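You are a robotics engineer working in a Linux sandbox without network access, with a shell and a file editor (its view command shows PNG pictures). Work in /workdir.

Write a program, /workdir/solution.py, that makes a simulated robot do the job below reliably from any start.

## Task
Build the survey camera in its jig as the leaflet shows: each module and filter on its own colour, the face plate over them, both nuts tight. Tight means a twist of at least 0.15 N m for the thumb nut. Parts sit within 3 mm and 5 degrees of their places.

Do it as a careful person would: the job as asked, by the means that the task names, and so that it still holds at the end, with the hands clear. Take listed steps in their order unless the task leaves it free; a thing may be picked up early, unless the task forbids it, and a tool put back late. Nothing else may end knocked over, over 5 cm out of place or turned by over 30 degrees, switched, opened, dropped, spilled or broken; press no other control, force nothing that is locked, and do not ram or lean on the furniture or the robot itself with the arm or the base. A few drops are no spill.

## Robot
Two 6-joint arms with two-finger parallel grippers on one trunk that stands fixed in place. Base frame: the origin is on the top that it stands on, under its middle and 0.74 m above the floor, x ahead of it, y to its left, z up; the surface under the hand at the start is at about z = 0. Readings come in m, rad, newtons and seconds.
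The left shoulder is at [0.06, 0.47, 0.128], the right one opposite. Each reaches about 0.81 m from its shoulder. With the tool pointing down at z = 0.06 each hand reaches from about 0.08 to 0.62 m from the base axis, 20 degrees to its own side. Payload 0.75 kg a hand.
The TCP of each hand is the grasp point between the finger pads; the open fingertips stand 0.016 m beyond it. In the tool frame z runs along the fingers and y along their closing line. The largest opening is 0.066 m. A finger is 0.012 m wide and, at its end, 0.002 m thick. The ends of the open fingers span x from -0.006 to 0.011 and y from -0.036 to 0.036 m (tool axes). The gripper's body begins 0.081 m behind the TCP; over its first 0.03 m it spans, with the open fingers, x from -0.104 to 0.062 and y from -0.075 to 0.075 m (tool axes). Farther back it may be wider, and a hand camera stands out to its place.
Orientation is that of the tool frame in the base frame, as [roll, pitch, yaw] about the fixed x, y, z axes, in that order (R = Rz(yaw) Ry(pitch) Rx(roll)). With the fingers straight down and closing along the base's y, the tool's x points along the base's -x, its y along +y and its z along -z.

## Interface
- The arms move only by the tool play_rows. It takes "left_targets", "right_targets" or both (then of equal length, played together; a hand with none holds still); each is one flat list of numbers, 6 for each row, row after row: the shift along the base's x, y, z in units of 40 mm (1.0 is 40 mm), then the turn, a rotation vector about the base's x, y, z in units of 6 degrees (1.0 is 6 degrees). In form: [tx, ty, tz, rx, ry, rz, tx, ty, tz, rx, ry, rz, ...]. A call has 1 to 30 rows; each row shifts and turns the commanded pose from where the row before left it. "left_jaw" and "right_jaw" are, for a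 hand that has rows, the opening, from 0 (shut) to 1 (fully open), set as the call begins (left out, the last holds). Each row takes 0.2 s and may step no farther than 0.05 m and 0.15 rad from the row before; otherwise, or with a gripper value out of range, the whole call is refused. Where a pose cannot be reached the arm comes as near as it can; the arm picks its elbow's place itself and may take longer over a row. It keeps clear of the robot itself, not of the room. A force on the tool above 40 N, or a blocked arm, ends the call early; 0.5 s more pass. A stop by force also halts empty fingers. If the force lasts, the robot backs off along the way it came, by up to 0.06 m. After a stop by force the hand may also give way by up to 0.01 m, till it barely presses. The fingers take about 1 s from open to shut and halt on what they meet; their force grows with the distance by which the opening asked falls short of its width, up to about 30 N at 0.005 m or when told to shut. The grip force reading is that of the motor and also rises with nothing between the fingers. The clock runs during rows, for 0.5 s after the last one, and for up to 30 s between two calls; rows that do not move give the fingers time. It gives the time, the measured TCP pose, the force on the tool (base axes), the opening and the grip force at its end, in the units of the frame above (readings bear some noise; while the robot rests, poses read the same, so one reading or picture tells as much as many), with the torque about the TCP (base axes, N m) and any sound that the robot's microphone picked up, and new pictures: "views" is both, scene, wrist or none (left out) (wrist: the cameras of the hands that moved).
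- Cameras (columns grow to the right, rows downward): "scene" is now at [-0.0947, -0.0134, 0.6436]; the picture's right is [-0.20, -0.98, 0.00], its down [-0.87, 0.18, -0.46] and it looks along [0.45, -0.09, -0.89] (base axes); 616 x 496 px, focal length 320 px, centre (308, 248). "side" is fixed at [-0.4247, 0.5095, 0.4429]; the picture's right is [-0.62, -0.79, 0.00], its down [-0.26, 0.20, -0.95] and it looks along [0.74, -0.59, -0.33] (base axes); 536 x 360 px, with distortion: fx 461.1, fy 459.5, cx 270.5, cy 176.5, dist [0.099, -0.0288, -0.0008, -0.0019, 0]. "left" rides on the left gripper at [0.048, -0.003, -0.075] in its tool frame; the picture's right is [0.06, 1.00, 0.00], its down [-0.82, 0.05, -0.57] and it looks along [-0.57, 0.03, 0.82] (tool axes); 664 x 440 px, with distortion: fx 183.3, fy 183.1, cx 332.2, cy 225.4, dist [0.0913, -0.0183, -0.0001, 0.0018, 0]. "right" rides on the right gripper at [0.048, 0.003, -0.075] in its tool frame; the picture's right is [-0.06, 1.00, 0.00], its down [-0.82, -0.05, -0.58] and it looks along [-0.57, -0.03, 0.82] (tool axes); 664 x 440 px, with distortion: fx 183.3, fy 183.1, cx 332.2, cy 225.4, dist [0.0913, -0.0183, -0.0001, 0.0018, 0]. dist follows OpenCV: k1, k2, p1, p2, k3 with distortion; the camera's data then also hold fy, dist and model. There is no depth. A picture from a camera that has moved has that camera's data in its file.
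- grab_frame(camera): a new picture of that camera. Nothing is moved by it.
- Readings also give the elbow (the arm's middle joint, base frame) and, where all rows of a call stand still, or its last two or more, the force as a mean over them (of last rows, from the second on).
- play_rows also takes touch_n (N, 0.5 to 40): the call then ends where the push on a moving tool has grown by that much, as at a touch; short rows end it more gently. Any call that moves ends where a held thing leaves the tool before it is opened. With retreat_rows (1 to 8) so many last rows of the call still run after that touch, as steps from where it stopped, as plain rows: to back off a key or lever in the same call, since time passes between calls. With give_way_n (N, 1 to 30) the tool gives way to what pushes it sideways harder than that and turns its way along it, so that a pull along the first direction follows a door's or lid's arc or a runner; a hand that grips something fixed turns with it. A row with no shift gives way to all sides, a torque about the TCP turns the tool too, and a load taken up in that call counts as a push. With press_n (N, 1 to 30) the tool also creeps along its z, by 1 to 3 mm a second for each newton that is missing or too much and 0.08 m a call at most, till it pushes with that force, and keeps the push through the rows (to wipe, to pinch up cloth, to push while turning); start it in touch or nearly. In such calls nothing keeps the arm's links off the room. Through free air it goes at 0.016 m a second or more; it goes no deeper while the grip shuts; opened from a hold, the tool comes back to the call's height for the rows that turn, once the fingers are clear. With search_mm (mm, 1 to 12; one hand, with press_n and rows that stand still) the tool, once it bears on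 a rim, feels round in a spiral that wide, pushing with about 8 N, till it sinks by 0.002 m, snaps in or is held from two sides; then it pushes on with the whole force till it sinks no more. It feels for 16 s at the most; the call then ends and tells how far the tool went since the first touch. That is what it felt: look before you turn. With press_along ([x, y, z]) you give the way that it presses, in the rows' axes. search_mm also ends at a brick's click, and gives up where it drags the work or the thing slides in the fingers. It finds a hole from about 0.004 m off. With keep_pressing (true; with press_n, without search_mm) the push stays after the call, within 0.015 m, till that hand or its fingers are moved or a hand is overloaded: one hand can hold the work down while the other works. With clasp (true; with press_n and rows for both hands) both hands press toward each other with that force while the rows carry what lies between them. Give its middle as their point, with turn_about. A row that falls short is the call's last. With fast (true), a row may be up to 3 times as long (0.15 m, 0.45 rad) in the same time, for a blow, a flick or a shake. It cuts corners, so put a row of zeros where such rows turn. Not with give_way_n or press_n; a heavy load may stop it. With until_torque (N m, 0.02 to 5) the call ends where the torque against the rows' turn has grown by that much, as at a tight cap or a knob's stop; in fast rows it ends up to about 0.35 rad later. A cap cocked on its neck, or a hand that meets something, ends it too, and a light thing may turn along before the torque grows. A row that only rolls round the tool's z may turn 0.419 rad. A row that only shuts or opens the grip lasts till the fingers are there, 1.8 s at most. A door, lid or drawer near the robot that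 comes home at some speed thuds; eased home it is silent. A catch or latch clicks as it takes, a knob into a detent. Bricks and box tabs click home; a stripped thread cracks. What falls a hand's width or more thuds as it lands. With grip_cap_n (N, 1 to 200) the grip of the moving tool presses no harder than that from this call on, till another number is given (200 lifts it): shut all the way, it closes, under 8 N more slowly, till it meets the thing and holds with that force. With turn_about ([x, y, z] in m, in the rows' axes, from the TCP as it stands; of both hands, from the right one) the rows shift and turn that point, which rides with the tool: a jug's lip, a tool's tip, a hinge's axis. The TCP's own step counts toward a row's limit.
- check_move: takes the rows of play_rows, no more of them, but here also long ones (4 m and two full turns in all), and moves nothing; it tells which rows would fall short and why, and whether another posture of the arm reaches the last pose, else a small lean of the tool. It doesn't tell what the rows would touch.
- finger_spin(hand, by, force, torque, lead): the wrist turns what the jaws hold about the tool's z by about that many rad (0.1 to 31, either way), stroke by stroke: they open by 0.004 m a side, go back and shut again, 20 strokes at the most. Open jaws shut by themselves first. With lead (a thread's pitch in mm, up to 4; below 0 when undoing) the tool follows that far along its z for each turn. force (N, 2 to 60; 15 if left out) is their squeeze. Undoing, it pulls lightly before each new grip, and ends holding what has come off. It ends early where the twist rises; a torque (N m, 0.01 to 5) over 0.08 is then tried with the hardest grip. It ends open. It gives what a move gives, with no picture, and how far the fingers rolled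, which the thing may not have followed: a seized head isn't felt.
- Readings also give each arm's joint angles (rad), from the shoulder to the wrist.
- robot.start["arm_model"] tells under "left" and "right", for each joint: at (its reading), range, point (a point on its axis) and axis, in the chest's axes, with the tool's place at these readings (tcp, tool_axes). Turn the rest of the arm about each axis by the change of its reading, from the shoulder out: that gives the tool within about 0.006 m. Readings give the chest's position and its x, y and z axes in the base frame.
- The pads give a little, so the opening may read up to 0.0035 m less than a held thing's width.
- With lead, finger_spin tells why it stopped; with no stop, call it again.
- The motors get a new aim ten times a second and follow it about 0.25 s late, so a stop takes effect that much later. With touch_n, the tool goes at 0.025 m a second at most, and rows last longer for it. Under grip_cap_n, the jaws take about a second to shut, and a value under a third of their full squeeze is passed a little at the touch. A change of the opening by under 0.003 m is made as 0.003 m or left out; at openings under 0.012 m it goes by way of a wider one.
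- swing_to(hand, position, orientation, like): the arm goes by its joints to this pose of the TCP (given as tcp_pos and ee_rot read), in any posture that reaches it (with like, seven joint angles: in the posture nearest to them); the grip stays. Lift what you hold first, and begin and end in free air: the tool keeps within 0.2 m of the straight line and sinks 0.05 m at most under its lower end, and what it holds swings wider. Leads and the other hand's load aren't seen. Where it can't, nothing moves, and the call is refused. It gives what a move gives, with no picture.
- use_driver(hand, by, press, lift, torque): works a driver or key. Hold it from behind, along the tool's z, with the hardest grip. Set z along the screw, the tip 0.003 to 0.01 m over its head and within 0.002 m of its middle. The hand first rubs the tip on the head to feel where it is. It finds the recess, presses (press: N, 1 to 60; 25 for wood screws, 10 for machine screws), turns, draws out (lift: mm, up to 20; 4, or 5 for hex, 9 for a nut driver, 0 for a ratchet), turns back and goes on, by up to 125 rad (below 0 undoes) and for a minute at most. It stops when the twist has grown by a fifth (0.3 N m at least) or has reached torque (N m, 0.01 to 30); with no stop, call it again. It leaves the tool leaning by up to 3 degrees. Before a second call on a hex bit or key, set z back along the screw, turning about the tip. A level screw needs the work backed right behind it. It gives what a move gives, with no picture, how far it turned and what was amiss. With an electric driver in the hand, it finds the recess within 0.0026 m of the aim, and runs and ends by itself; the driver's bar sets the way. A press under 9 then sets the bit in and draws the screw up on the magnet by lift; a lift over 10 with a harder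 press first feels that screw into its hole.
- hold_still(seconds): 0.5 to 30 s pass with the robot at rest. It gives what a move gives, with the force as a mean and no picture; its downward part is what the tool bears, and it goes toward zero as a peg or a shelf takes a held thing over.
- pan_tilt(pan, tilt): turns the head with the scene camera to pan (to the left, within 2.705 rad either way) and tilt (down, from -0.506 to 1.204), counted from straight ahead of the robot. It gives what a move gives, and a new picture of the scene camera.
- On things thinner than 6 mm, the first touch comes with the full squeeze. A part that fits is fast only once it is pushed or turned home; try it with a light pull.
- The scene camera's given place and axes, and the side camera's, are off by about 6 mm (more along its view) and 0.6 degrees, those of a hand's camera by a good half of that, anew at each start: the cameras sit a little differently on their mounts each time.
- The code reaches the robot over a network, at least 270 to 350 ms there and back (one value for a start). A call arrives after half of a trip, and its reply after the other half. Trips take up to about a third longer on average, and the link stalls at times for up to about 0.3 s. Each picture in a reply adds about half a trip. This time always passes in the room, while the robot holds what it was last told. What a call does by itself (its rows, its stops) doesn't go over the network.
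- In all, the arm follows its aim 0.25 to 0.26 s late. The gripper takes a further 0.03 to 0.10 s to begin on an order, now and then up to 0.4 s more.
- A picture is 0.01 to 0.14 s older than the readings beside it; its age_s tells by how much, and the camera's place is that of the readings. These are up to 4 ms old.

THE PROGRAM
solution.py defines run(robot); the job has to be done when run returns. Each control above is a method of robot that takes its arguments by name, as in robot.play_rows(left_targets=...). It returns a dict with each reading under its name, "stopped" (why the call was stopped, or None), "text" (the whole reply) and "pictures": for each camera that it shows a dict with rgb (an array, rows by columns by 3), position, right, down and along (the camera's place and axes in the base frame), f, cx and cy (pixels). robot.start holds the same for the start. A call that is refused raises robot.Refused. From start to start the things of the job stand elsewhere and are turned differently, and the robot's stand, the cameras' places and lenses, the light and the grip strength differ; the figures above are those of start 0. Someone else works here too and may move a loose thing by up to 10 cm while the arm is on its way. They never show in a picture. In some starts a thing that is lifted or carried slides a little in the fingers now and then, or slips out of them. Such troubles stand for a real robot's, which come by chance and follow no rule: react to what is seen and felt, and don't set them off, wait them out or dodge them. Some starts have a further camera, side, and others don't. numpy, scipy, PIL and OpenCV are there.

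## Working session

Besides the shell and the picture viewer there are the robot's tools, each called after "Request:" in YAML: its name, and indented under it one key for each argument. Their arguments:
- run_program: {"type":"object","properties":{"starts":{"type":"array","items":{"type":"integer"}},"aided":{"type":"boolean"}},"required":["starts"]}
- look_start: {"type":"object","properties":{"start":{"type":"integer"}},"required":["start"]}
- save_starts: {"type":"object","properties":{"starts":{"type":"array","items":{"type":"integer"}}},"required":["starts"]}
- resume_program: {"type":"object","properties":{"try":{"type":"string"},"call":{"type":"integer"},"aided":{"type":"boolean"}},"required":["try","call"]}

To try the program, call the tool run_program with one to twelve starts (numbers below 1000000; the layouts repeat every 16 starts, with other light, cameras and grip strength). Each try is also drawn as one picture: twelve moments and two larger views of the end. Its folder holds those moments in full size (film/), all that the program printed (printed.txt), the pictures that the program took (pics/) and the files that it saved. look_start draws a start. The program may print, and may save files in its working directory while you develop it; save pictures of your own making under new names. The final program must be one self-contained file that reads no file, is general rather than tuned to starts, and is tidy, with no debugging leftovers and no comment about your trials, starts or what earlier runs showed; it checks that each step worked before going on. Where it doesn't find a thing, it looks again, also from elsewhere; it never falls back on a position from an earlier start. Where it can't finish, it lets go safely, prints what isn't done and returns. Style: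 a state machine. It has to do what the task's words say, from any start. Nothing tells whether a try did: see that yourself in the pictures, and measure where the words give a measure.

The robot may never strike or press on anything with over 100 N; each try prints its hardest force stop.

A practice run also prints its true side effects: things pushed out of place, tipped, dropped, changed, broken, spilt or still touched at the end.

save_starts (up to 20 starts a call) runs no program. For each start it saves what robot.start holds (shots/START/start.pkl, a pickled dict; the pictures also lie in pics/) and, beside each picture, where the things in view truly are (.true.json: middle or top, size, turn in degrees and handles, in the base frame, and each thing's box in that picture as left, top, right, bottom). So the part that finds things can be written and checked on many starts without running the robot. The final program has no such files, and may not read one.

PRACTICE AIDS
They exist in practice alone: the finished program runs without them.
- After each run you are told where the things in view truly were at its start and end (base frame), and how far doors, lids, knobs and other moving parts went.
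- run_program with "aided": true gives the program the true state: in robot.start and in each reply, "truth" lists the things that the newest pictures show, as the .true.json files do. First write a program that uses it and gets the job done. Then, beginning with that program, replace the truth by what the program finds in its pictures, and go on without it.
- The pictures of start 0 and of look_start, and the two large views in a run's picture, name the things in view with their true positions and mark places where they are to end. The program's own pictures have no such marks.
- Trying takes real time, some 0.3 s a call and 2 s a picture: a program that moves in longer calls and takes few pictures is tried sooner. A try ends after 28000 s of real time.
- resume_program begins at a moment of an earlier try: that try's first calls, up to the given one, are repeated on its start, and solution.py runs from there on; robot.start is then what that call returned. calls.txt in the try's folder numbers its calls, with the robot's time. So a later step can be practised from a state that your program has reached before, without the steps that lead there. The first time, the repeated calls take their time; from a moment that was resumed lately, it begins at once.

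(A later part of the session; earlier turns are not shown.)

```bash
cd /workdir && ls && wc -l src/* && cat build.sh && cat src/a_geometry.py src/b_shapes.py src/c_parts.py
```

```text
__pycache__
build.sh
dev
pics
runs
shots
solution.py
src
start0
view
   76 src/a_geometry.py
   95 src/b_shapes.py
  107 src/c_parts.py
  208 src/d_vision.py
  221 src/e_survey.py
  330 src/f_arm.py
  286 src/g_bench.py
  557 src/h_job.py
 1880 total
#!/bin/bash
cd /workdir
if [ "$1" = final ]; then cat src/[a-z]_*.py > solution.py; else cat src/[a-z]_*.py dev/trace.py $1 > solution.py; fi
python -m pyflakes solution.py 2>/dev/null; python -c "import ast;ast.parse(open('solution.py').read())"; wc -l solution.py
import itertools
from collections import Counter, namedtuple

import cv2
import numpy as np
from scipy import ndimage
from scipy.spatial.transform import Rotation

# ----------------------------------------------------------------------------- geometry

MM = 0.001
DEG = np.pi / 180
X, Y, Z = np.eye(3)


def turn(vector):
    """Rotation matrix of a rotation vector."""
    return cv2.Rodrigues(np.asarray(vector, float))[0]


def turn_of(matrix):
    """Rotation vector of a rotation matrix."""
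    return Rotation.from_matrix(matrix).as_rotvec()


def unit(vector):
    vector = np.asarray(vector, float)
    return vector / np.maximum(np.linalg.norm(vector, axis=-1, keepdims=True), 1e-12)


def square_up(matrix):
    u, _, vt = np.linalg.svd(np.asarray(matrix, float))
    return u @ vt


def wrap(angle, period=2 * np.pi):
    return (angle + period / 2) % period - period / 2


class Pose:
    """A rigid transform: position p and rotation matrix R."""

    def __init__(self, p=(0, 0, 0), R=np.eye(3)):
        self.p, self.R = np.array(p, float), np.array(R, float)

    @staticmethod
    def flat(x, y, z=0.0, yaw=0.0):
        return Pose((x, y, z), turn(Z * yaw))

    def __matmul__(self, other):
        if isinstance(other, Pose):
            return Pose(self.p + self.R @ other.p, self.R @ other.R)
        return np.asarray(other, float) @ self.R.T + self.p

    @property
    def inv(self):
        return Pose(-self.R.T @ self.p, self.R.T)

    @property
    def yaw(self):
        return np.arctan2(self.R[1, 0], self.R[0, 0])

    @property
    def lean(self):
        return np.arccos(np.clip(self.R[2, 2], -1, 1))

    def moved(self, shift):
        return Pose(self.p + shift, self.R)

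    def nudged(self, twist):
        """Shifted and turned about its own origin, by a twist in the outer axes."""
        return Pose(self.p + twist[:3], turn(twist[3:]) @ self.R)

    def twist_to(self, other):
        return np.r_[other.p - self.p, turn_of(other.R @ self.R.T)]


# ----------------------------------------------------------------------------- shapes of the parts

# An upright cylinder or box. Three paints are special: "hole" is cut out of the other solids of its
# shape, "line" is only a thin dark outline, and "skip" hides things but has no edges of its own.
Solid = namedtuple("Solid", "round x y hx hy z0 z1 paint")
FILM = 0.02 * MM


def disc(paint, diameter, z0, z1, x=0.0, y=0.0):
    return Solid(True, x, y, diameter / 2, diameter / 2, z0, z1, paint)


def block(paint, sx, sy, z0, z1, x=0.0, y=0.0):
    return Solid(False, x, y, sx / 2, sy / 2, z0, z1, paint)


def span_inside(solid, eye, rays):
    """Where rays from eye enter and leave a solid (enter > leave for a miss)."""
    rays = np.where(np.abs(rays) < 1e-12, 1e-12, rays)
    origin = eye - (solid.x, solid.y, 0)
    a = (np.array([-solid.hx, -solid.hy, solid.z0]) - origin) / rays
    b = (np.array([solid.hx, solid.hy, solid.z1]) - origin) / rays
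    enter, leave = np.minimum(a, b).max(-1), np.maximum(a, b).min(-1)
    if solid.round:
        square = rays[..., 0] ** 2 + rays[..., 1] ** 2
        middle = -(rays[..., :2] @ origin[:2]) / square
        half = middle ** 2 - (origin[:2] @ origin[:2] - solid.hx ** 2) / square
        root = np.sqrt(np.maximum(half, 0))
        enter = np.maximum(enter, middle - root)
        leave = np.where(half > 0, np.minimum(leave, middle + root), -np.inf)
    return enter, leave


def distance(solid, points):
    """How far points lie from a solid; below zero inside it."""
    across = np.abs(points[:, :2] - (solid.x, solid.y))
    gaps = [np.hypot(*across.T) - solid.hx] if solid.round else list((across - (solid.hx, solid.hy)).T)
    gaps = np.array(gaps + [np.maximum(solid.z0 - points[:, 2], points[:, 2] - solid.z1)])
    return np.linalg.norm(np.maximum(gaps, 0), axis=0) + np.minimum(gaps.max(0), 0)


def cast(scene, eye, rays):
    """Distance and paint of the first thing on each ray; scene is a list of (shape, pose)."""
    depth = np.full(rays.shape[:-1], np.inf)
    paint = np.full(rays.shape[:-1], "", dtype="U8")
    for shape, pose in scene:
        own_eye, own_rays = pose.inv @ eye, rays @ pose.R
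        holes = [span_inside(s, own_eye, own_rays) for s in shape if s.paint == "hole"]
        for solid in shape:
            if solid.paint in ("hole", "line"):
                continue
            enter, leave = span_inside(solid, own_eye, own_rays)
            for hole_in, hole_out in holes:
                enter = np.where((hole_in <= enter) & (enter < hole_out), hole_out, enter)
            hit = (enter < leave) & (enter > 0) & (enter < depth)
            depth[hit], paint[hit] = enter[hit], solid.paint
    return depth, paint


def wire(shape, eye, step):
    """Points and tangents along all lines of a shape that may show as edges from eye."""
    points, tangents = [np.zeros((0, 3))], [np.zeros((0, 3))]

    def line(a, b):
        a, b = np.array(a), np.array(b)
        length = np.linalg.norm(b - a)
        margin = min(1.5 * MM, length / 4) / length
        share = np.linspace(margin, 1 - margin, max(2, int(length / step)))[:, None]
        points.append(a + (b - a) * share)
        tangents.append(np.tile((b - a) / length, (len(share), 1)))

    for s in shape:
        tall = s.z1 - s.z0 > 0.5 * MM
        levels = (s.z0, s.z1) if tall else (s.z1,)
        if s.round:
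            angle = np.linspace(0, 2 * np.pi, max(8, int(2 * np.pi * s.hx / step)), endpoint=False)
            ring = np.c_[np.cos(angle), np.sin(angle), 0 * angle]
            for z in levels:
                points.append(ring * s.hx + (s.x, s.y, z))
                tangents.append(np.cross(Z, ring))
            off = eye[:2] - (s.x, s.y)
            spread = np.arccos(min(1.0, s.hx / max(np.linalg.norm(off), 1e-9)))
            sides = np.arctan2(off[1], off[0]) + np.array([-spread, spread])
            posts = np.c_[s.x + s.hx * np.cos(sides), s.y + s.hx * np.sin(sides)]
        else:
            posts = np.array([(s.x + i * s.hx, s.y + j * s.hy) for i, j in ((1, 1), (-1, 1), (-1, -1), (1, -1))])
            for z in levels:
                for a, b in zip(posts, np.roll(posts, 1, 0)):
                    line((*a, z), (*b, z))
        if s.z1 - s.z0 > 4 * MM:
            for post in posts:
                line((*post, s.z0), (*post, s.z1))
    return np.vstack(points), np.vstack(tangents)



COLOURS = ("red", "green", "blue", "purple")
CORNERS = ((1, 1), (1, -1), (-1, 1), (-1, -1))
PITCH = 25 * MM            # pockets lie this far from the housing's middle, along both axes
STUD = 68 * MM             # and the studs this far along its y
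RIM = 28.5 * MM            # heights above the table
FLOOR = 16 * MM
POST_TOP = 45.6 * MM
STUD_TOP = 55 * MM
BODY = 26 * MM             # height of a module without its lens barrel
BARREL_TOP = 36.8 * MM
SHEET = 2.8 * MM           # thickness of the face plate
SEAT = FLOOR + 0.5 * MM    # underside of a seated module
LEAFLET_WIDTH = 0.42
LEAFLET_LEAN = 20 * DEG
LEAFLET = [block("skip", 0.15, LEAFLET_WIDTH, 0, 0.285, 0.075)]
JIG = [block("white", 136 * MM, 178 * MM, 0, 8 * MM),
       *(block("skip", 34 * MM, 34 * MM, 8 * MM, 18 * MM, i * 42 * MM, j * 42 * MM) for i, j in CORNERS)]
MAST = [disc("skip", 0.1, 0, 0.02), disc("skip", 0.07, 0, 0.7)]
ARM_BASE = [disc("skip", 0.19, 0, 0.17)]
TABLE = [block("skip", 2, 2, -0.1, 0)]


def housing_shape(frames):
    shape = [block("white", 100 * MM, 100 * MM, 8 * MM, RIM)]
    for (i, j), colour in zip(CORNERS, frames):
        shape.append(block(colour, 39.85 * MM, 39.85 * MM, RIM, RIM + FILM, i * PITCH, j * PITCH))
        shape.append(block("hole", 31.3 * MM, 31.3 * MM, FLOOR, RIM + 2 * FILM, i * PITCH, j * PITCH))
    for side in (-1, 1):
        shape.append(disc("white", 14 * MM, 8 * MM, POST_TOP, 0, side * STUD))
        shape.append(disc("skip", 5 * MM, POST_TOP, STUD_TOP, 0, side * STUD))
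    return shape


def module_shape(colour):
    screws = [disc("white", 3 * MM, BODY, BODY + FILM, i * 11.95 * MM, j * 11.95 * MM) for i, j in CORNERS]
    return [block(colour, 29.2 * MM, 29.2 * MM, 0, BODY), disc("black", 15.6 * MM, BODY, BARREL_TOP), *screws]


def filter_shape(colour):
    return [disc(colour, 28.7 * MM, 0, 2 * MM), disc(colour, 21.85 * MM, 2 * MM, 15.7 * MM),
            disc(colour, 17.9 * MM, 15.7 * MM, 18.3 * MM), disc("line", 15.85 * MM, 18.3 * MM, 18.3 * MM)]


def plate_shape(paint="black"):
    shape = [block(paint, 156 * MM, 92.3 * MM, 0, SHEET), block(paint, 14 * MM, 14 * MM, SHEET, 25 * MM),
             disc("red", 10.8 * MM, 25 * MM, 25 * MM + FILM)]
    shape += [disc("hole", 23.65 * MM, -FILM, SHEET + FILM, i * PITCH, j * PITCH) for i, j in CORNERS]
    return shape + [disc("hole", 5.6 * MM, -FILM, SHEET + FILM, i * STUD, 0) for i in (-1, 1)]


def nut_shape(paint="gold"):
    """Only its top has a colour of its own; the sides mirror what is around."""
    return [disc(paint, 23.3 * MM, 20.7 * MM, 21.1 * MM), disc("skip", 23.2 * MM, 9.3 * MM, 20.7 * MM),
            disc("skip", 14 * MM, 0, 9.3 * MM), disc("black", 5.1 * MM, -FILM, 0),
            disc("black", 5.1 * MM, 21.1 * MM, 21.1 * MM + FILM)]


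# width: what the jaws read on it; opening, release: the jaws before taking it and after letting it go;
# tips: the fingertips' height over its underside; pad: the point of the tool that is put on its axis;
# top: where the gripped stretch ends; period: the turn after which it looks the same (small if round);
# entry: how far above its seat it first meets the work; sunk: below this the work leads it home;
# waist: the height on its axis at which it is taken when it has fallen.
Kind = namedtuple("Kind", "name shape width opening release tips pad top period entry sunk waist")
PAD = (3.3 * MM, 0, 11 * MM)
MODULE = Kind("camera module", module_shape, width=28.7 * MM, opening=47 * MM, release=38 * MM, tips=8 * MM, pad=PAD,
              top=BODY, period=90 * DEG, entry=RIM - SEAT, sunk=9 * MM, waist=14 * MM)
FILTER = Kind("lens filter", filter_shape, width=20.7 * MM, opening=42 * MM, release=32 * MM, tips=5 * MM, pad=PAD,
              top=15.7 * MM, period=15 * DEG, entry=BARREL_TOP - BODY, sunk=6 * MM, waist=10.5 * MM)
PLATE = Kind("face plate", plate_shape, width=15 * MM, opening=34 * MM, release=24 * MM, tips=6 * MM, pad=PAD,
             top=25 * MM, period=180 * DEG, entry=15.5 * MM, sunk=5.5 * MM, waist=15 * MM)
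NUT = Kind("thumb nut", nut_shape, width=22.5 * MM, opening=41 * MM, release=32 * MM, tips=3 * MM,
           pad=(0.5 * MM, 0, 4 * MM), top=21.2 * MM, period=15 * DEG, entry=0, sunk=0, waist=15 * MM)


def finger_shape(opening):
    """The two fingers in the tool frame, a little generous; edges that they hide are left out."""
    shape = []
    for back in np.arange(0, 64, 8) * MM:
        far = back + 8 * MM
        x0, x1 = -2.5 * MM - 0.36 * far, 9.7 * MM + 0.2 * far
        y0, y1 = opening / 2 - 0.5 * MM + 0.09 * back, opening / 2 + 3 * MM + 0.5 * far
        for side in (-1, 1):
            shape.append(block("skip", x1 - x0, y1 - y0, 16 * MM - far, 16.5 * MM - back, (x0 + x1) / 2, side * (y0 + y1) / 2))
    return shape


def hand_points(opening):
    """Points on the outside of the fingers, and on that of the gripper's body, in the tool frame."""
    fingers = [(x, side * y, 16 * MM - back)
               for back in np.array([0, 4, 8, 13, 19, 26, 35, 45, 60, 78]) * MM for side in (-1, 1)
               for x in np.linspace(-1.5 * MM - 0.35 * back, 8.7 * MM + 0.2 * back, 3)
               for y in (opening / 2 + 0.1 * back, opening / 2 + 2.5 * MM + 0.5 * min(back, 0.06))]
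    body = [(x, y, z) for z in (-0.081, -0.111, -0.15) for x in np.linspace(-0.104, 0.062, 7) for y in np.linspace(-0.075, 0.075, 7)]
    camera = [(x, y, -0.062) for x in (0.034, 0.064) for y in (-0.016, 0.016)]
    return np.array(fingers), np.array(body + camera)


def clearance(points, scene):
    """How far points stay from a list of (shape, pose); below zero where they are inside."""
    least = 1.0
    for shape, pose in scene:
        own = pose.inv @ points
        apart = np.min([distance(s, own) for s in shape if s.paint != "hole" and s.z1 - s.z0 > 2 * FILM], 0)
        least = min(least, np.max([apart] + [-distance(s, own) for s in shape if s.paint == "hole"], 0).min())
    return least
```

```bash
cd /workdir && cat src/d_vision.py
```

```text
# ----------------------------------------------------------------------------- pictures and edge fitting

def log_colour(rgb):
    return np.log(np.asarray(rgb, np.float32) + 12)


def chroma(rgb):
    """Colour apart from brightness, as a complex number."""
    r, g, b = np.moveaxis(log_colour(rgb), -1, 0)
    return (2 * r - g - b) / 6 ** 0.5 + 1j * (g - b) / 2 ** 0.5


HUES = {"red": 0, "gold": 48, "green": 132, "blue": 212, "purple": 277}
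NEUTRAL = ("", "white", "skip")


def likeness(rgb, paint):
    """How strongly colours speak for a paint; about 0 for neutral ones."""
    if paint in HUES:
        own = chroma(rgb) * np.exp(-1j * HUES[paint] * DEG)
        return np.clip(own.real - 0.8 * np.abs(own.imag), -0.1, 1.1)
    if paint == "black":
        return np.clip(0.6 * (np.log(200) - log_colour(rgb).max(-1)) - 0.6 * np.abs(chroma(rgb)), -0.3, 1.2)
    return np.zeros(np.shape(rgb)[:-1])


class View:
    """A picture, its lens, and the pose of its camera (x right, y down, z along)."""

    def __init__(self, picture, pose=None):
        self.rgb = np.asarray(picture["rgb"], np.float32)
        self.focal = np.array([picture["f"], picture.get("fy") or picture["f"]], float)
        self.centre = np.array([picture["cx"], picture["cy"]], float) - 0.5
        self.dist = np.zeros(5) if picture.get("dist") is None else np.array(picture["dist"], float)
        axes = np.array([picture["right"], picture["down"], picture["along"]], float).T
        self.pose = pose or Pose(picture["position"], square_up(axes))

    def _bend(self, x, y):
        k1, k2, p1, p2, k3 = self.dist
        r2 = np.minimum(x * x + y * y, 4.5)
        gain = 1 + r2 * (k1 + r2 * (k2 + r2 * k3))
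        bent = (x * gain + 2 * p1 * x * y + p2 * (r2 + 2 * x * x), y * gain + p1 * (r2 + 2 * y * y) + 2 * p2 * x * y)
        return np.stack(bent, -1) * self.focal + self.centre

    def pixel(self, points):
        own = self.pose.inv @ points
        depth = np.maximum(own[..., 2], np.abs(own[..., :2]).max(-1) / 4 + 1e-6)
        return self._bend(own[..., 0] / depth, own[..., 1] / depth)

    def ray(self, pixels):
        flat = (pixels - self.centre) / self.focal
        for _ in range(10 if self.dist.any() else 0):
            flat = flat + 0.9 * (pixels - self._bend(flat[..., 0], flat[..., 1])) / self.focal
        return unit(np.concatenate([flat, np.ones_like(flat[..., :1])], -1)) @ self.pose.R.T

    def on_level(self, pixels, z):
        rays = self.ray(np.asarray(pixels, float))
        return self.pose.p + rays * ((z - self.pose.p[2]) / np.minimum(rays[..., 2:], -1e-3))

    def shows(self, pixels, margin=0):
        height, width = self.rgb.shape[:2]
        return np.all((pixels >= margin) & (pixels <= np.array([width, height]) - 1 - margin), -1)

    def colour(self, pixels):
        return sample(self.rgb, pixels)


def sample(image, pixels):
    """Bilinear values of an image at (column, row) places."""
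    height, width = image.shape[:2]
    u = np.clip(pixels[..., 0], 0, width - 1.001)
    v = np.clip(pixels[..., 1], 0, height - 1.001)
    i, j = u.astype(int), v.astype(int)
    a, b = u - i, v - j
    if image.ndim == 3:
        a, b = a[..., None], b[..., None]
    return (image[j, i] * (1 - a) + image[j, i + 1] * a) * (1 - b) + (image[j + 1, i] * (1 - a) + image[j + 1, i + 1] * a) * b


Edges = namedtuple("Edges", "points normals behind ahead")
Fit = namedtuple("Fit", "pose share count information")
SWELLS = np.array([0.3, 0.4])        # pixels


def visible_edges(view, shape, pose, others=(), step=1.5 * MM, room=1.5):
    """The places where a shape shows a clean change of paint, with the paints on both sides."""
    eye = view.pose.p
    borders, lines = (wire([s for s in shape if s.paint != "skip" and (s.paint == "line") == thin], pose.inv @ eye, step)
                      for thin in (False, True))
    points, tangents = np.hstack([borders, lines])
    thin = np.arange(len(points)) >= len(borders[0])
    pixels = view.pixel(pose @ points)
    along = unit(view.pixel(pose @ (points + tangents * 1e-5)) - pixels)
    normals = np.c_[along[:, 1], -along[:, 0]]
    probes = pixels[:, None] + normals[:, None] * np.array([-room, -0.1, 0.1, room])[:, None]
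    depth, paint = cast([(shape, pose), *others], eye, view.ray(probes))
    own = np.abs(depth[:, 1:3] - np.linalg.norm(pose @ points - eye, axis=1)[:, None]) < 1.5 * MM
    nearest = own[np.arange(len(own)), depth[:, 1:3].argmin(1)]
    coloured = (own & np.isin(paint[:, 1:3], list(HUES))).any(1)
    good = (paint[:, 0] == paint[:, 1]) & ((paint[:, 1] == paint[:, 2]) == thin) & (paint[:, 2] == paint[:, 3])
    good &= nearest & view.shows(pixels, 4) & (coloured | (paint != "skip").all(1)) & ~np.isin(paint, NEUTRAL).all(1)
    paint[thin] = "line"
    return Edges(points[good], normals[good], paint[good, 1], paint[good, 2])


def contrast(edges, colours):
    """For colours sampled across each edge: high on its near side, low on its far side."""
    value = np.zeros(colours.shape[:-1])
    for paint in set(edges.behind) | set(edges.ahead):
        for side, sign in ((edges.behind, 1), (edges.ahead, -1)):
            rows = side == paint
            value[rows] += sign * likeness(colours[rows], paint)
    return value


def find_edges(view, edges, pose, reach):
    """The nearest fitting edge across each expected one: its pixel, and whether there is one."""
    fine, gap = 0.25, 6
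    offsets = np.arange(-reach - 2.5, reach + 2.51, fine)
    start = view.pixel(pose @ edges.points)
    colours = view.colour(start[:, None] + edges.normals[:, None] * offsets[:, None])
    value = contrast(edges, colours)
    drop = np.zeros_like(value)
    drop[:, gap:-gap] = value[:, :-2 * gap] - value[:, 2 * gap:]
    change = ndimage.gaussian_filter1d(colours, 2.5, axis=1, order=1, mode="nearest")
    slope = np.linalg.norm(change, axis=2)
    for side, sign in ((edges.behind, -1), (edges.ahead, 1)):
        slope[side == "gold"] = np.maximum(sign * change[side == "gold"] @ (1, 0, -1), 0)
    thin = edges.behind == "line"
    slope[thin] = drop[thin] = np.maximum(40 * ndimage.gaussian_filter1d(log_colour(colours[thin]).max(-1), 3, axis=1, order=2), 0)
    peak = (slope >= np.roll(slope, 1, 1)) & (slope > np.roll(slope, -1, 1)) & (np.abs(offsets) <= reach)
    merit = np.where(peak & (drop > 0.07), np.minimum(drop, 0.5) * np.sqrt(slope), 0)
    merit *= np.exp(-0.5 * (offsets / reach) ** 2)
    best, rows = np.clip(merit.argmax(1), 1, len(offsets) - 2), np.arange(len(start))
    a, b, c = slope[rows, best - 1], slope[rows, best], slope[rows, best + 1]
    offset = offsets[best] + fine * np.clip(0.5 * (a - c) / np.minimum(a - 2 * b + c, -1e-9), -1, 1)
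    return start + edges.normals * offset[:, None], merit[rows, best] > 0


def slide_search(view, shape, pose, radius, others=(), yaws=(0.0,), stride=2 * MM, axes=(X, Y)):
    """The shift along two axes, and the turn about the upright, that best lay a shape on the picture."""
    grid = np.arange(-radius, radius + 1e-9, stride)
    shifts = grid[:, None, None] * axes[0] + grid[None, :, None] * axes[1]
    shifts = shifts[np.linalg.norm(shifts, axis=2) <= radius + 1e-9]
    soft = cv2.GaussianBlur(view.rgb, (0, 0), 1.0)
    shade = log_colour(soft.max(-1))
    maps, best = {}, (-np.inf, pose)
    for yaw in yaws:
        turned = Pose(pose.p, turn(Z * yaw) @ pose.R)
        edges = shape if isinstance(shape, Edges) else visible_edges(view, shape, turned, others, 2 * MM)
        if len(edges.points) < 6:
            continue
        edges = Edges(*(field[::max(1, len(edges.points) // 90)] for field in edges))
        thin = edges.behind == "line"
        pixels = view.pixel((turned @ edges.points)[:, None] + shifts)
        drop = np.zeros(pixels.shape[:2])
        for paint in (set(edges.behind) | set(edges.ahead)) - {"line"}:
            if paint not in maps:
                maps[paint] = likeness(soft, paint)
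            for side, sign in ((edges.behind, 1), (edges.ahead, -1)):
                rows = side == paint
                across = 2.0 * edges.normals[rows, None]
                drop[rows] += sign * (sample(maps[paint], pixels[rows] - across) - sample(maps[paint], pixels[rows] + across))
        if thin.any():
            across = 2.0 * edges.normals[thin, None]
            left, middle, right = (sample(shade, pixels[thin] + k * across) for k in (-1, 0, 1))
            drop[thin] = 2 * (np.minimum(left, right) - middle)
        score = np.tanh(drop / 0.3).mean(0)
        if score.max() > best[0]:
            best = (score.max(), turned.moved(shifts[score.argmax()]))
    return best[1], best[0]


def fit(view, shape, pose, spread, others=(), prior=None, reaches=(4, 2.5, 1.5, 1.5), step=1.5 * MM):
    """Moves a shape (or given edges) onto a picture. spread says how far it may lie from prior.

    Blur and light let painted areas and thin rings seem a little larger or smaller than they are;
    these two swells are further unknowns.
    """
    prior = prior or pose
    spread = np.asarray(spread, float)
    firmness = np.diag(np.r_[np.zeros(6), SWELLS ** -2])
    firmness[:6, :6] = np.diag(spread ** -2.0) if spread.ndim == 1 else np.linalg.inv(spread)
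    swells = np.zeros(2)
    for reach in reaches:
        edges = shape if isinstance(shape, Edges) else visible_edges(view, shape, pose, others, step)
        if len(edges.points) < 6:
            return Fit(pose, 0.0, 0, np.zeros((6, 6)))
        seen, found = find_edges(view, edges, pose, reach)
        outward = np.c_[np.isin(edges.ahead, NEUTRAL) * 1.0 - np.isin(edges.behind, NEUTRAL), edges.behind == "line"]
        noise = 0.15 * max(1.0, found.sum() / 25) ** 0.5

        def miss(candidate):
            return np.sum((view.pixel(candidate @ edges.points) - seen) * edges.normals, 1) + outward @ swells

        error = miss(pose)
        slopes = np.column_stack([(miss(pose.nudged(d * 1e-5)) - error) / 1e-5 for d in np.eye(6)] + [outward])
        change = np.zeros(8)
        for scale in np.linspace(reach / 2, max(reach / 5, 0.3), 5):
            weight = found / (1 + ((error + slopes @ change) / scale) ** 2) ** 1.5 / noise ** 2
            information = slopes.T @ (slopes * weight[:, None])
            pull = firmness @ np.r_[pose.twist_to(prior), -swells] - slopes.T @ (weight * error)
            change = np.linalg.solve(information + firmness, pull)
        pose, swells = pose.nudged(change[:6]), swells + change[6:]
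    count = int(np.sum(found & (np.abs(miss(pose)) < 0.7)))
    cross = information[:6, 6:]
    return Fit(pose, count / len(found), count, information[:6, :6] - cross @ np.linalg.solve((information + firmness)[6:, 6:], cross.T))
```

```bash
cd /workdir && cat src/e_survey.py
```

```text
# ----------------------------------------------------------------------------- finding things on the table

CELL = 3 * MM
GROUND = np.stack(np.meshgrid(np.arange(-0.09, 0.78, CELL), np.arange(-0.69, 0.69, CELL), indexing="ij"), -1)
TINTED = 0.16
Patch = namedtuple("Patch", "place area dark")


def within_work(place):
    return (place[..., 0] > -0.06) & (place[..., 0] < 0.6) & (np.abs(place[..., 1]) < 0.66)


def footprint(solids, spots):
    """Which of some places (x, y) lie over a list of solids."""
    inside = np.zeros(spots.shape[:-1], bool)
    for s in solids:
        across = np.abs(spots - (s.x, s.y))
        inside |= np.linalg.norm(across, axis=-1) < s.hx if s.round else np.all(across < (s.hx, s.hy), -1)
    return inside


class Survey:
    """A picture of the table, searched for the things of the job."""

    def __init__(self, view, hidden=()):
        self.view = view
        height, width = view.rgb.shape[:2]
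        self.pixels = np.stack(np.meshgrid(np.arange(width), np.arange(height)), -1).astype(float)
        self.rays = view.ray(self.pixels)
        self.spots = view.pose.p + self.rays * ((0.012 - view.pose.p[2]) / np.minimum(self.rays[..., 2:], -1e-3))
        self.open = cast(hidden, view.pose.p, self.rays)[0] == np.inf
        near = self.open & (np.abs(self.spots[..., 0] - 0.27) < 0.25) & (np.abs(self.spots[..., 1]) < 0.6)
        self.soft = cv2.GaussianBlur(view.rgb, (0, 0), 0.7)
        self.table = np.median(self.soft[near], 0) if near.any() else np.full(3, 128.0)
        self.strange = np.clip(np.abs(chroma(self.soft) - chroma(self.table)) / max(0.2, 0.7 * abs(chroma(self.table))), 0, 1)

    def from_above(self, image, z, unseen):
        pixels = self.view.pixel(np.dstack([GROUND, np.full(GROUND.shape[:2], z)]))
        known = self.view.shows(pixels) & (sample(self.open.astype(float), pixels) > 0.5)
        return np.where(known, sample(image, pixels), unseen).astype(np.float32)

    def outline(self, zones, z, yaws, allowed):
        """The flat pose at which weighted zones (weight, solids, cut-outs) best sort things from table."""
        plan = self.from_above(self.strange, z, 0.5)
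        half = int(max(np.hypot(abs(s.x) + s.hx, abs(s.y) + s.hy) for _, solids, _ in zones for s in solids) / CELL) + 1
        grid = np.stack(np.meshgrid(*[np.arange(-half, half + 1) * CELL] * 2, indexing="ij"), -1)
        best = (None, -1.0)
        for yaw in yaws:
            own = grid @ turn(Z * yaw)[:2, :2]
            masks = [(weight, footprint(solids, own) & ~footprint(cuts, own)) for weight, solids, cuts in zones]
            kernel = sum(weight * mask / mask.sum() for weight, mask in masks).astype(np.float32)
            score = np.where(allowed, cv2.filter2D(plan, -1, kernel, borderType=cv2.BORDER_REPLICATE), -1)
            if score.max() > best[1]:
                best = (Pose.flat(*GROUND.reshape(-1, 2)[score.argmax()], 0, yaw), score.max())
        return best

    def leaflet(self):
        """The middle of the leaflet's foot, with x pointing behind it; or None."""
        sheet = [block("", 0.05, LEAFLET_WIDTH, 0, 0, 0.025)]
        front = [block("", 0.03, LEAFLET_WIDTH, 0, 0, -0.015)]
        beside = [block("", 0.03, 0.04, 0, 0, 0.015, side * (LEAFLET_WIDTH / 2 + 0.03)) for side in (-1, 1)]
        pose, score = self.outline([(1, sheet, []), (-0.7, front, []), (-0.3, beside, [])], 0,
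                                   np.arange(-45, 46, 3) * DEG, GROUND[..., 0] > 0.3)
        return pose if score > 0.6 else None

    def housing(self):
        """The housing's pose and the colours of its frames, or None."""
        base = JIG[:1]
        around = [block("", 2 * base[0].hx + 0.04, 2 * base[0].hy + 0.04, 0, 0)]
        jig, score = self.outline([(1, base, []), (-1, around, base)], base[0].z1, np.arange(-90, 90, 3) * DEG,
                                  (np.abs(GROUND[..., 0] - 0.3) < 0.2) & (np.abs(GROUND[..., 1]) < 0.35))
        if score < 0.45:
            return None
        along = np.linspace(-1, 1, 9)
        square = 17.8 * MM * np.array([(t, s) for t in along for s in (-1, 1)] + [(s, t) for t in along for s in (-1, 1)])
        frames = np.array([np.c_[square + PITCH * np.array(corner), np.full(len(square), RIM)] for corner in CORNERS])
        steps = np.arange(-14, 14.1, 1.0) * MM
        shifts = np.stack(np.meshgrid(steps, steps, [0], indexing="ij"), -1).reshape(-1, 3)
        best = (-np.inf,)
        for yaw in np.arange(-6, 6.1, 1.0) * DEG:
            pose = Pose(jig.p, turn(Z * yaw) @ jig.R)
            tints = chroma(self.view.colour(self.view.pixel((pose @ frames)[:, :, None] + shifts))).mean(1)
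            tints -= tints.mean(0)
            for order in itertools.permutations(COLOURS):
                score = sum((tint * np.exp(-1j * HUES[colour] * DEG)).real for tint, colour in zip(tints, order))
                if score.max() > best[0]:
                    best = (score.max(), pose.moved(shifts[score.argmax()]), order)
        return best[1:] if best[0] > 0.25 else None

    def plate(self, allowed):
        """The face plate's pose, or None."""
        sheet, holes = plate_shape()[:1], [s for s in plate_shape() if s.paint == "hole" and s.hx > 5 * MM]
        around = [block("", 2 * sheet[0].hx + 0.03, 2 * sheet[0].hy + 0.03, 0, 0)]
        cores = [s._replace(hx=0.6 * s.hx) for s in holes]
        pose, score = self.outline([(1, sheet, holes), (-0.55, around, sheet), (-0.45, cores, [])], SHEET,
                                   np.arange(-90, 90, 4) * DEG, allowed)
        return pose if score > 0.55 else None

    def tint(self, paint):
        """How much more of a paint each pixel shows than the table does."""
        if paint == "gold":
            return likeness(self.soft * (self.table.mean() / self.table) ** 0.3, paint)
        return likeness(self.soft, paint) - max(likeness(self.table, paint), 0)

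    def patches(self, paint, known):
        """The small patches of a paint that lie on the table, those on known things left out."""
        value = self.tint(paint)
        labels = ndimage.label((value > TINTED) & self.open)[0]
        found = []
        for index, box in enumerate(ndimage.find_objects(labels), 1):
            box = tuple(slice(max(side.start - 6, 0), side.stop + 6) for side in box)
            own = labels[box] == index
            if not 4 <= own.sum() <= 5000:
                continue
            own[own] = cast(known, self.view.pose.p, self.rays[box][own])[0] == np.inf
            own &= value[box] > 0.45 * value[box][own].max(initial=0)
            if own.sum() < 4:
                continue
            place = self.spots[box][own].mean(0)
            seen = self.view.pose.inv @ place
            area = own.sum() * seen[2] ** 3 / np.linalg.norm(seen) / self.view.focal.prod()
            close = ndimage.binary_dilation(own, iterations=3)
            around = ndimage.binary_dilation(own, iterations=6) & ~close
            if within_work(place) and area < 2500 * MM ** 2 and np.sum(self.strange[box][around] < 0.6) > 0.62 * around.sum():
                dark = np.percentile(self.soft[box][close].max(-1), 2) / np.median(self.soft[box][around].max(-1))
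                found.append(Patch(place * (1, 1, 0), area, dark))
        merged = []
        for patch in sorted(found, key=lambda patch: -patch.area):
            twin = next((k for k, other in enumerate(merged) if np.linalg.norm(other.place - patch.place) < 28 * MM), None)
            if twin is None:
                merged.append(patch)
            else:
                merged[twin] = merged[twin]._replace(area=merged[twin].area + patch.area)
        return [patch for patch in merged if patch.area > 120 * MM ** 2]


class Hunt:
    """Pictures of one place from several sides, searched for a part that may lie any way up, even on other things."""

    def __init__(self, surveys, kind, paint, known):
        self.surveys, self.kind, self.known = surveys, kind, known
        self.shape = [s._replace(paint=paint) if s.paint == "skip" else s for s in kind.shape(paint)]
        self.points = wire(self.shape, Z, 5 * MM)[0]
        marked = [s for s in self.shape if s.paint in HUES]
        self.mark = marked[0].paint              # the colour by which the part is found, and the middle of it
        self.heart = Z * np.average([(s.z0 + s.z1) / 2 for s in marked], weights=[s.hx ** 2 * (s.z1 - s.z0) for s in marked])
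        self.windows = self.supports = None

    def locate(self, near, radius):
        """The place at which all pictures show the part's colour where no known thing has it; or None."""
        across, up = np.arange(-radius, radius, 3 * MM), np.arange(6, 90, 3) * MM
        grid = np.stack(np.meshgrid(near[0] + across, near[1] + across, up), -1).reshape(-1, 3)
        votes = []
        for survey in self.surveys:
            tinted = (survey.tint(self.mark) > TINTED) & survey.open
            explained = np.zeros_like(tinted)
            explained[tinted] = np.isin(cast(self.known, survey.view.pose.p, survey.rays[tinted])[1], (self.mark, "skip"))
            fresh = tinted & ~ndimage.binary_dilation(explained, iterations=3)
            pixels = survey.view.pixel(grid)
            blur = 5 * MM * survey.view.focal[0] / np.linalg.norm(near - survey.view.pose.p)
            votes.append(sample(ndimage.gaussian_filter(fresh * 1.0, blur), pixels) * survey.view.shows(pixels))
        votes = np.mean(np.sqrt(votes), 0) ** 2
        best = (votes >= 0.85 * votes.max()) & (np.linalg.norm(grid - grid[votes.argmax()], axis=1) < 20 * MM)
        return grid[best].mean(0) if votes.max() > 0.2 else None

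    def focus(self, centre):
        """Keeps, of each picture, rays round a place, and what each paint would gain on them over the known things."""
        radius = np.linalg.norm(self.points - self.heart, axis=1).max() + 10 * MM
        steps = np.linspace(-radius, radius, 44)
        self.supports = [(TABLE, Pose())] + [thing for thing in self.known if clearance(centre[None], [thing]) < radius]
        self.windows = []
        for survey in self.surveys:
            eye, sight = survey.view.pose.p, unit(centre - survey.view.pose.p)
            right = unit(np.cross(sight, survey.view.pose.R[:, 1]))
            rays = unit(centre - eye + steps[:, None, None] * right + steps[:, None] * np.cross(sight, right)).reshape(-1, 3)
            pixels = survey.view.pixel(eye + rays)
            depth, paints = cast(self.known, eye, rays)
            counts = (paints != "skip") & survey.view.shows(pixels) & (sample(survey.open * 1.0, pixels) > 0.9)
            tints = {paint: sample(survey.tint(paint), pixels) for paint in {s.paint for s in self.shape} & {"black", *HUES}}
            levels = {paint: 0.2 if paint in HUES else max(TINTED, 0.4 * np.percentile(tints[paint] * counts, 99)) for paint in tints}
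            values = {paint: np.clip(tints[paint] / levels[paint] - 1, -1, 1) for paint in tints}
            before = sum(value * (paints == paint) for paint, value in values.items())
            self.windows.append((eye, rays, depth, {paint: (value - before) * counts for paint, value in values.items()}))

    def merit(self, pose):
        """How well the part at a pose explains the pictures, and rests on something; and how much of it would show."""
        gain = area = 0
        for eye, rays, behind, gains in self.windows:
            depth, paints = cast([(self.shape, pose)], eye, rays)
            for paint, values in gains.items():
                shown = values[(paints == paint) & (depth < behind + 3 * MM)]
                gain, area = gain + shown.sum(), area + np.abs(shown).sum()
        adrift = max(0, abs(clearance(pose @ self.points, self.supports)) - 1.5 * MM)
        return gain - area * adrift / (50 * MM), area

    def climb(self, pose, strides):
        """Shifts and turns the part about its heart for as long as its merit grows."""
        lever = np.linalg.norm(self.points - self.heart, axis=1).max()
        moves = np.diag([1, 1, 1] + [1.5 / lever] * 3)
        best, pose = self.merit(pose)[0], pose @ Pose(self.heart)
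        for stride in strides:
            for move in moves:
                for way in (stride, -stride):
                    while (merit := self.merit(pose.nudged(move * way) @ Pose(-self.heart))[0]) > best:
                        best, pose = merit, pose.nudged(move * way)
        return best, pose @ Pose(-self.heart)

    def pose(self, centre):
        """The part's pose near a place, or None."""
        self.focus(centre)
        spins = np.arange(0, self.kind.period, 23 * DEG)
        results = []
        for lean in (0, 20) if self.kind is PLATE else range(0, 181, 30):
            headings = np.linspace(0, 2 * np.pi, max(1, int(16 * np.sin(lean * DEG))), endpoint=False)
            starts = [Pose(centre, Rotation.from_euler("ZYZ", (heading, lean * DEG, spin)).as_matrix()) @ Pose(-self.heart)
                      for heading in headings for spin in spins]
            results += [self.climb(start, (2 * MM, MM)) for start in sorted(starts, key=self.merit)[-3:]]
        best = sorted(results, key=lambda result: -result[0])[:3]
        merit, pose = max((self.climb(pose, (MM, 0.5 * MM, 0.5 * MM)) for _, pose in best), key=lambda result: result[0])
        return pose if merit > 0.6 * self.merit(pose)[1] > 0 else None
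```

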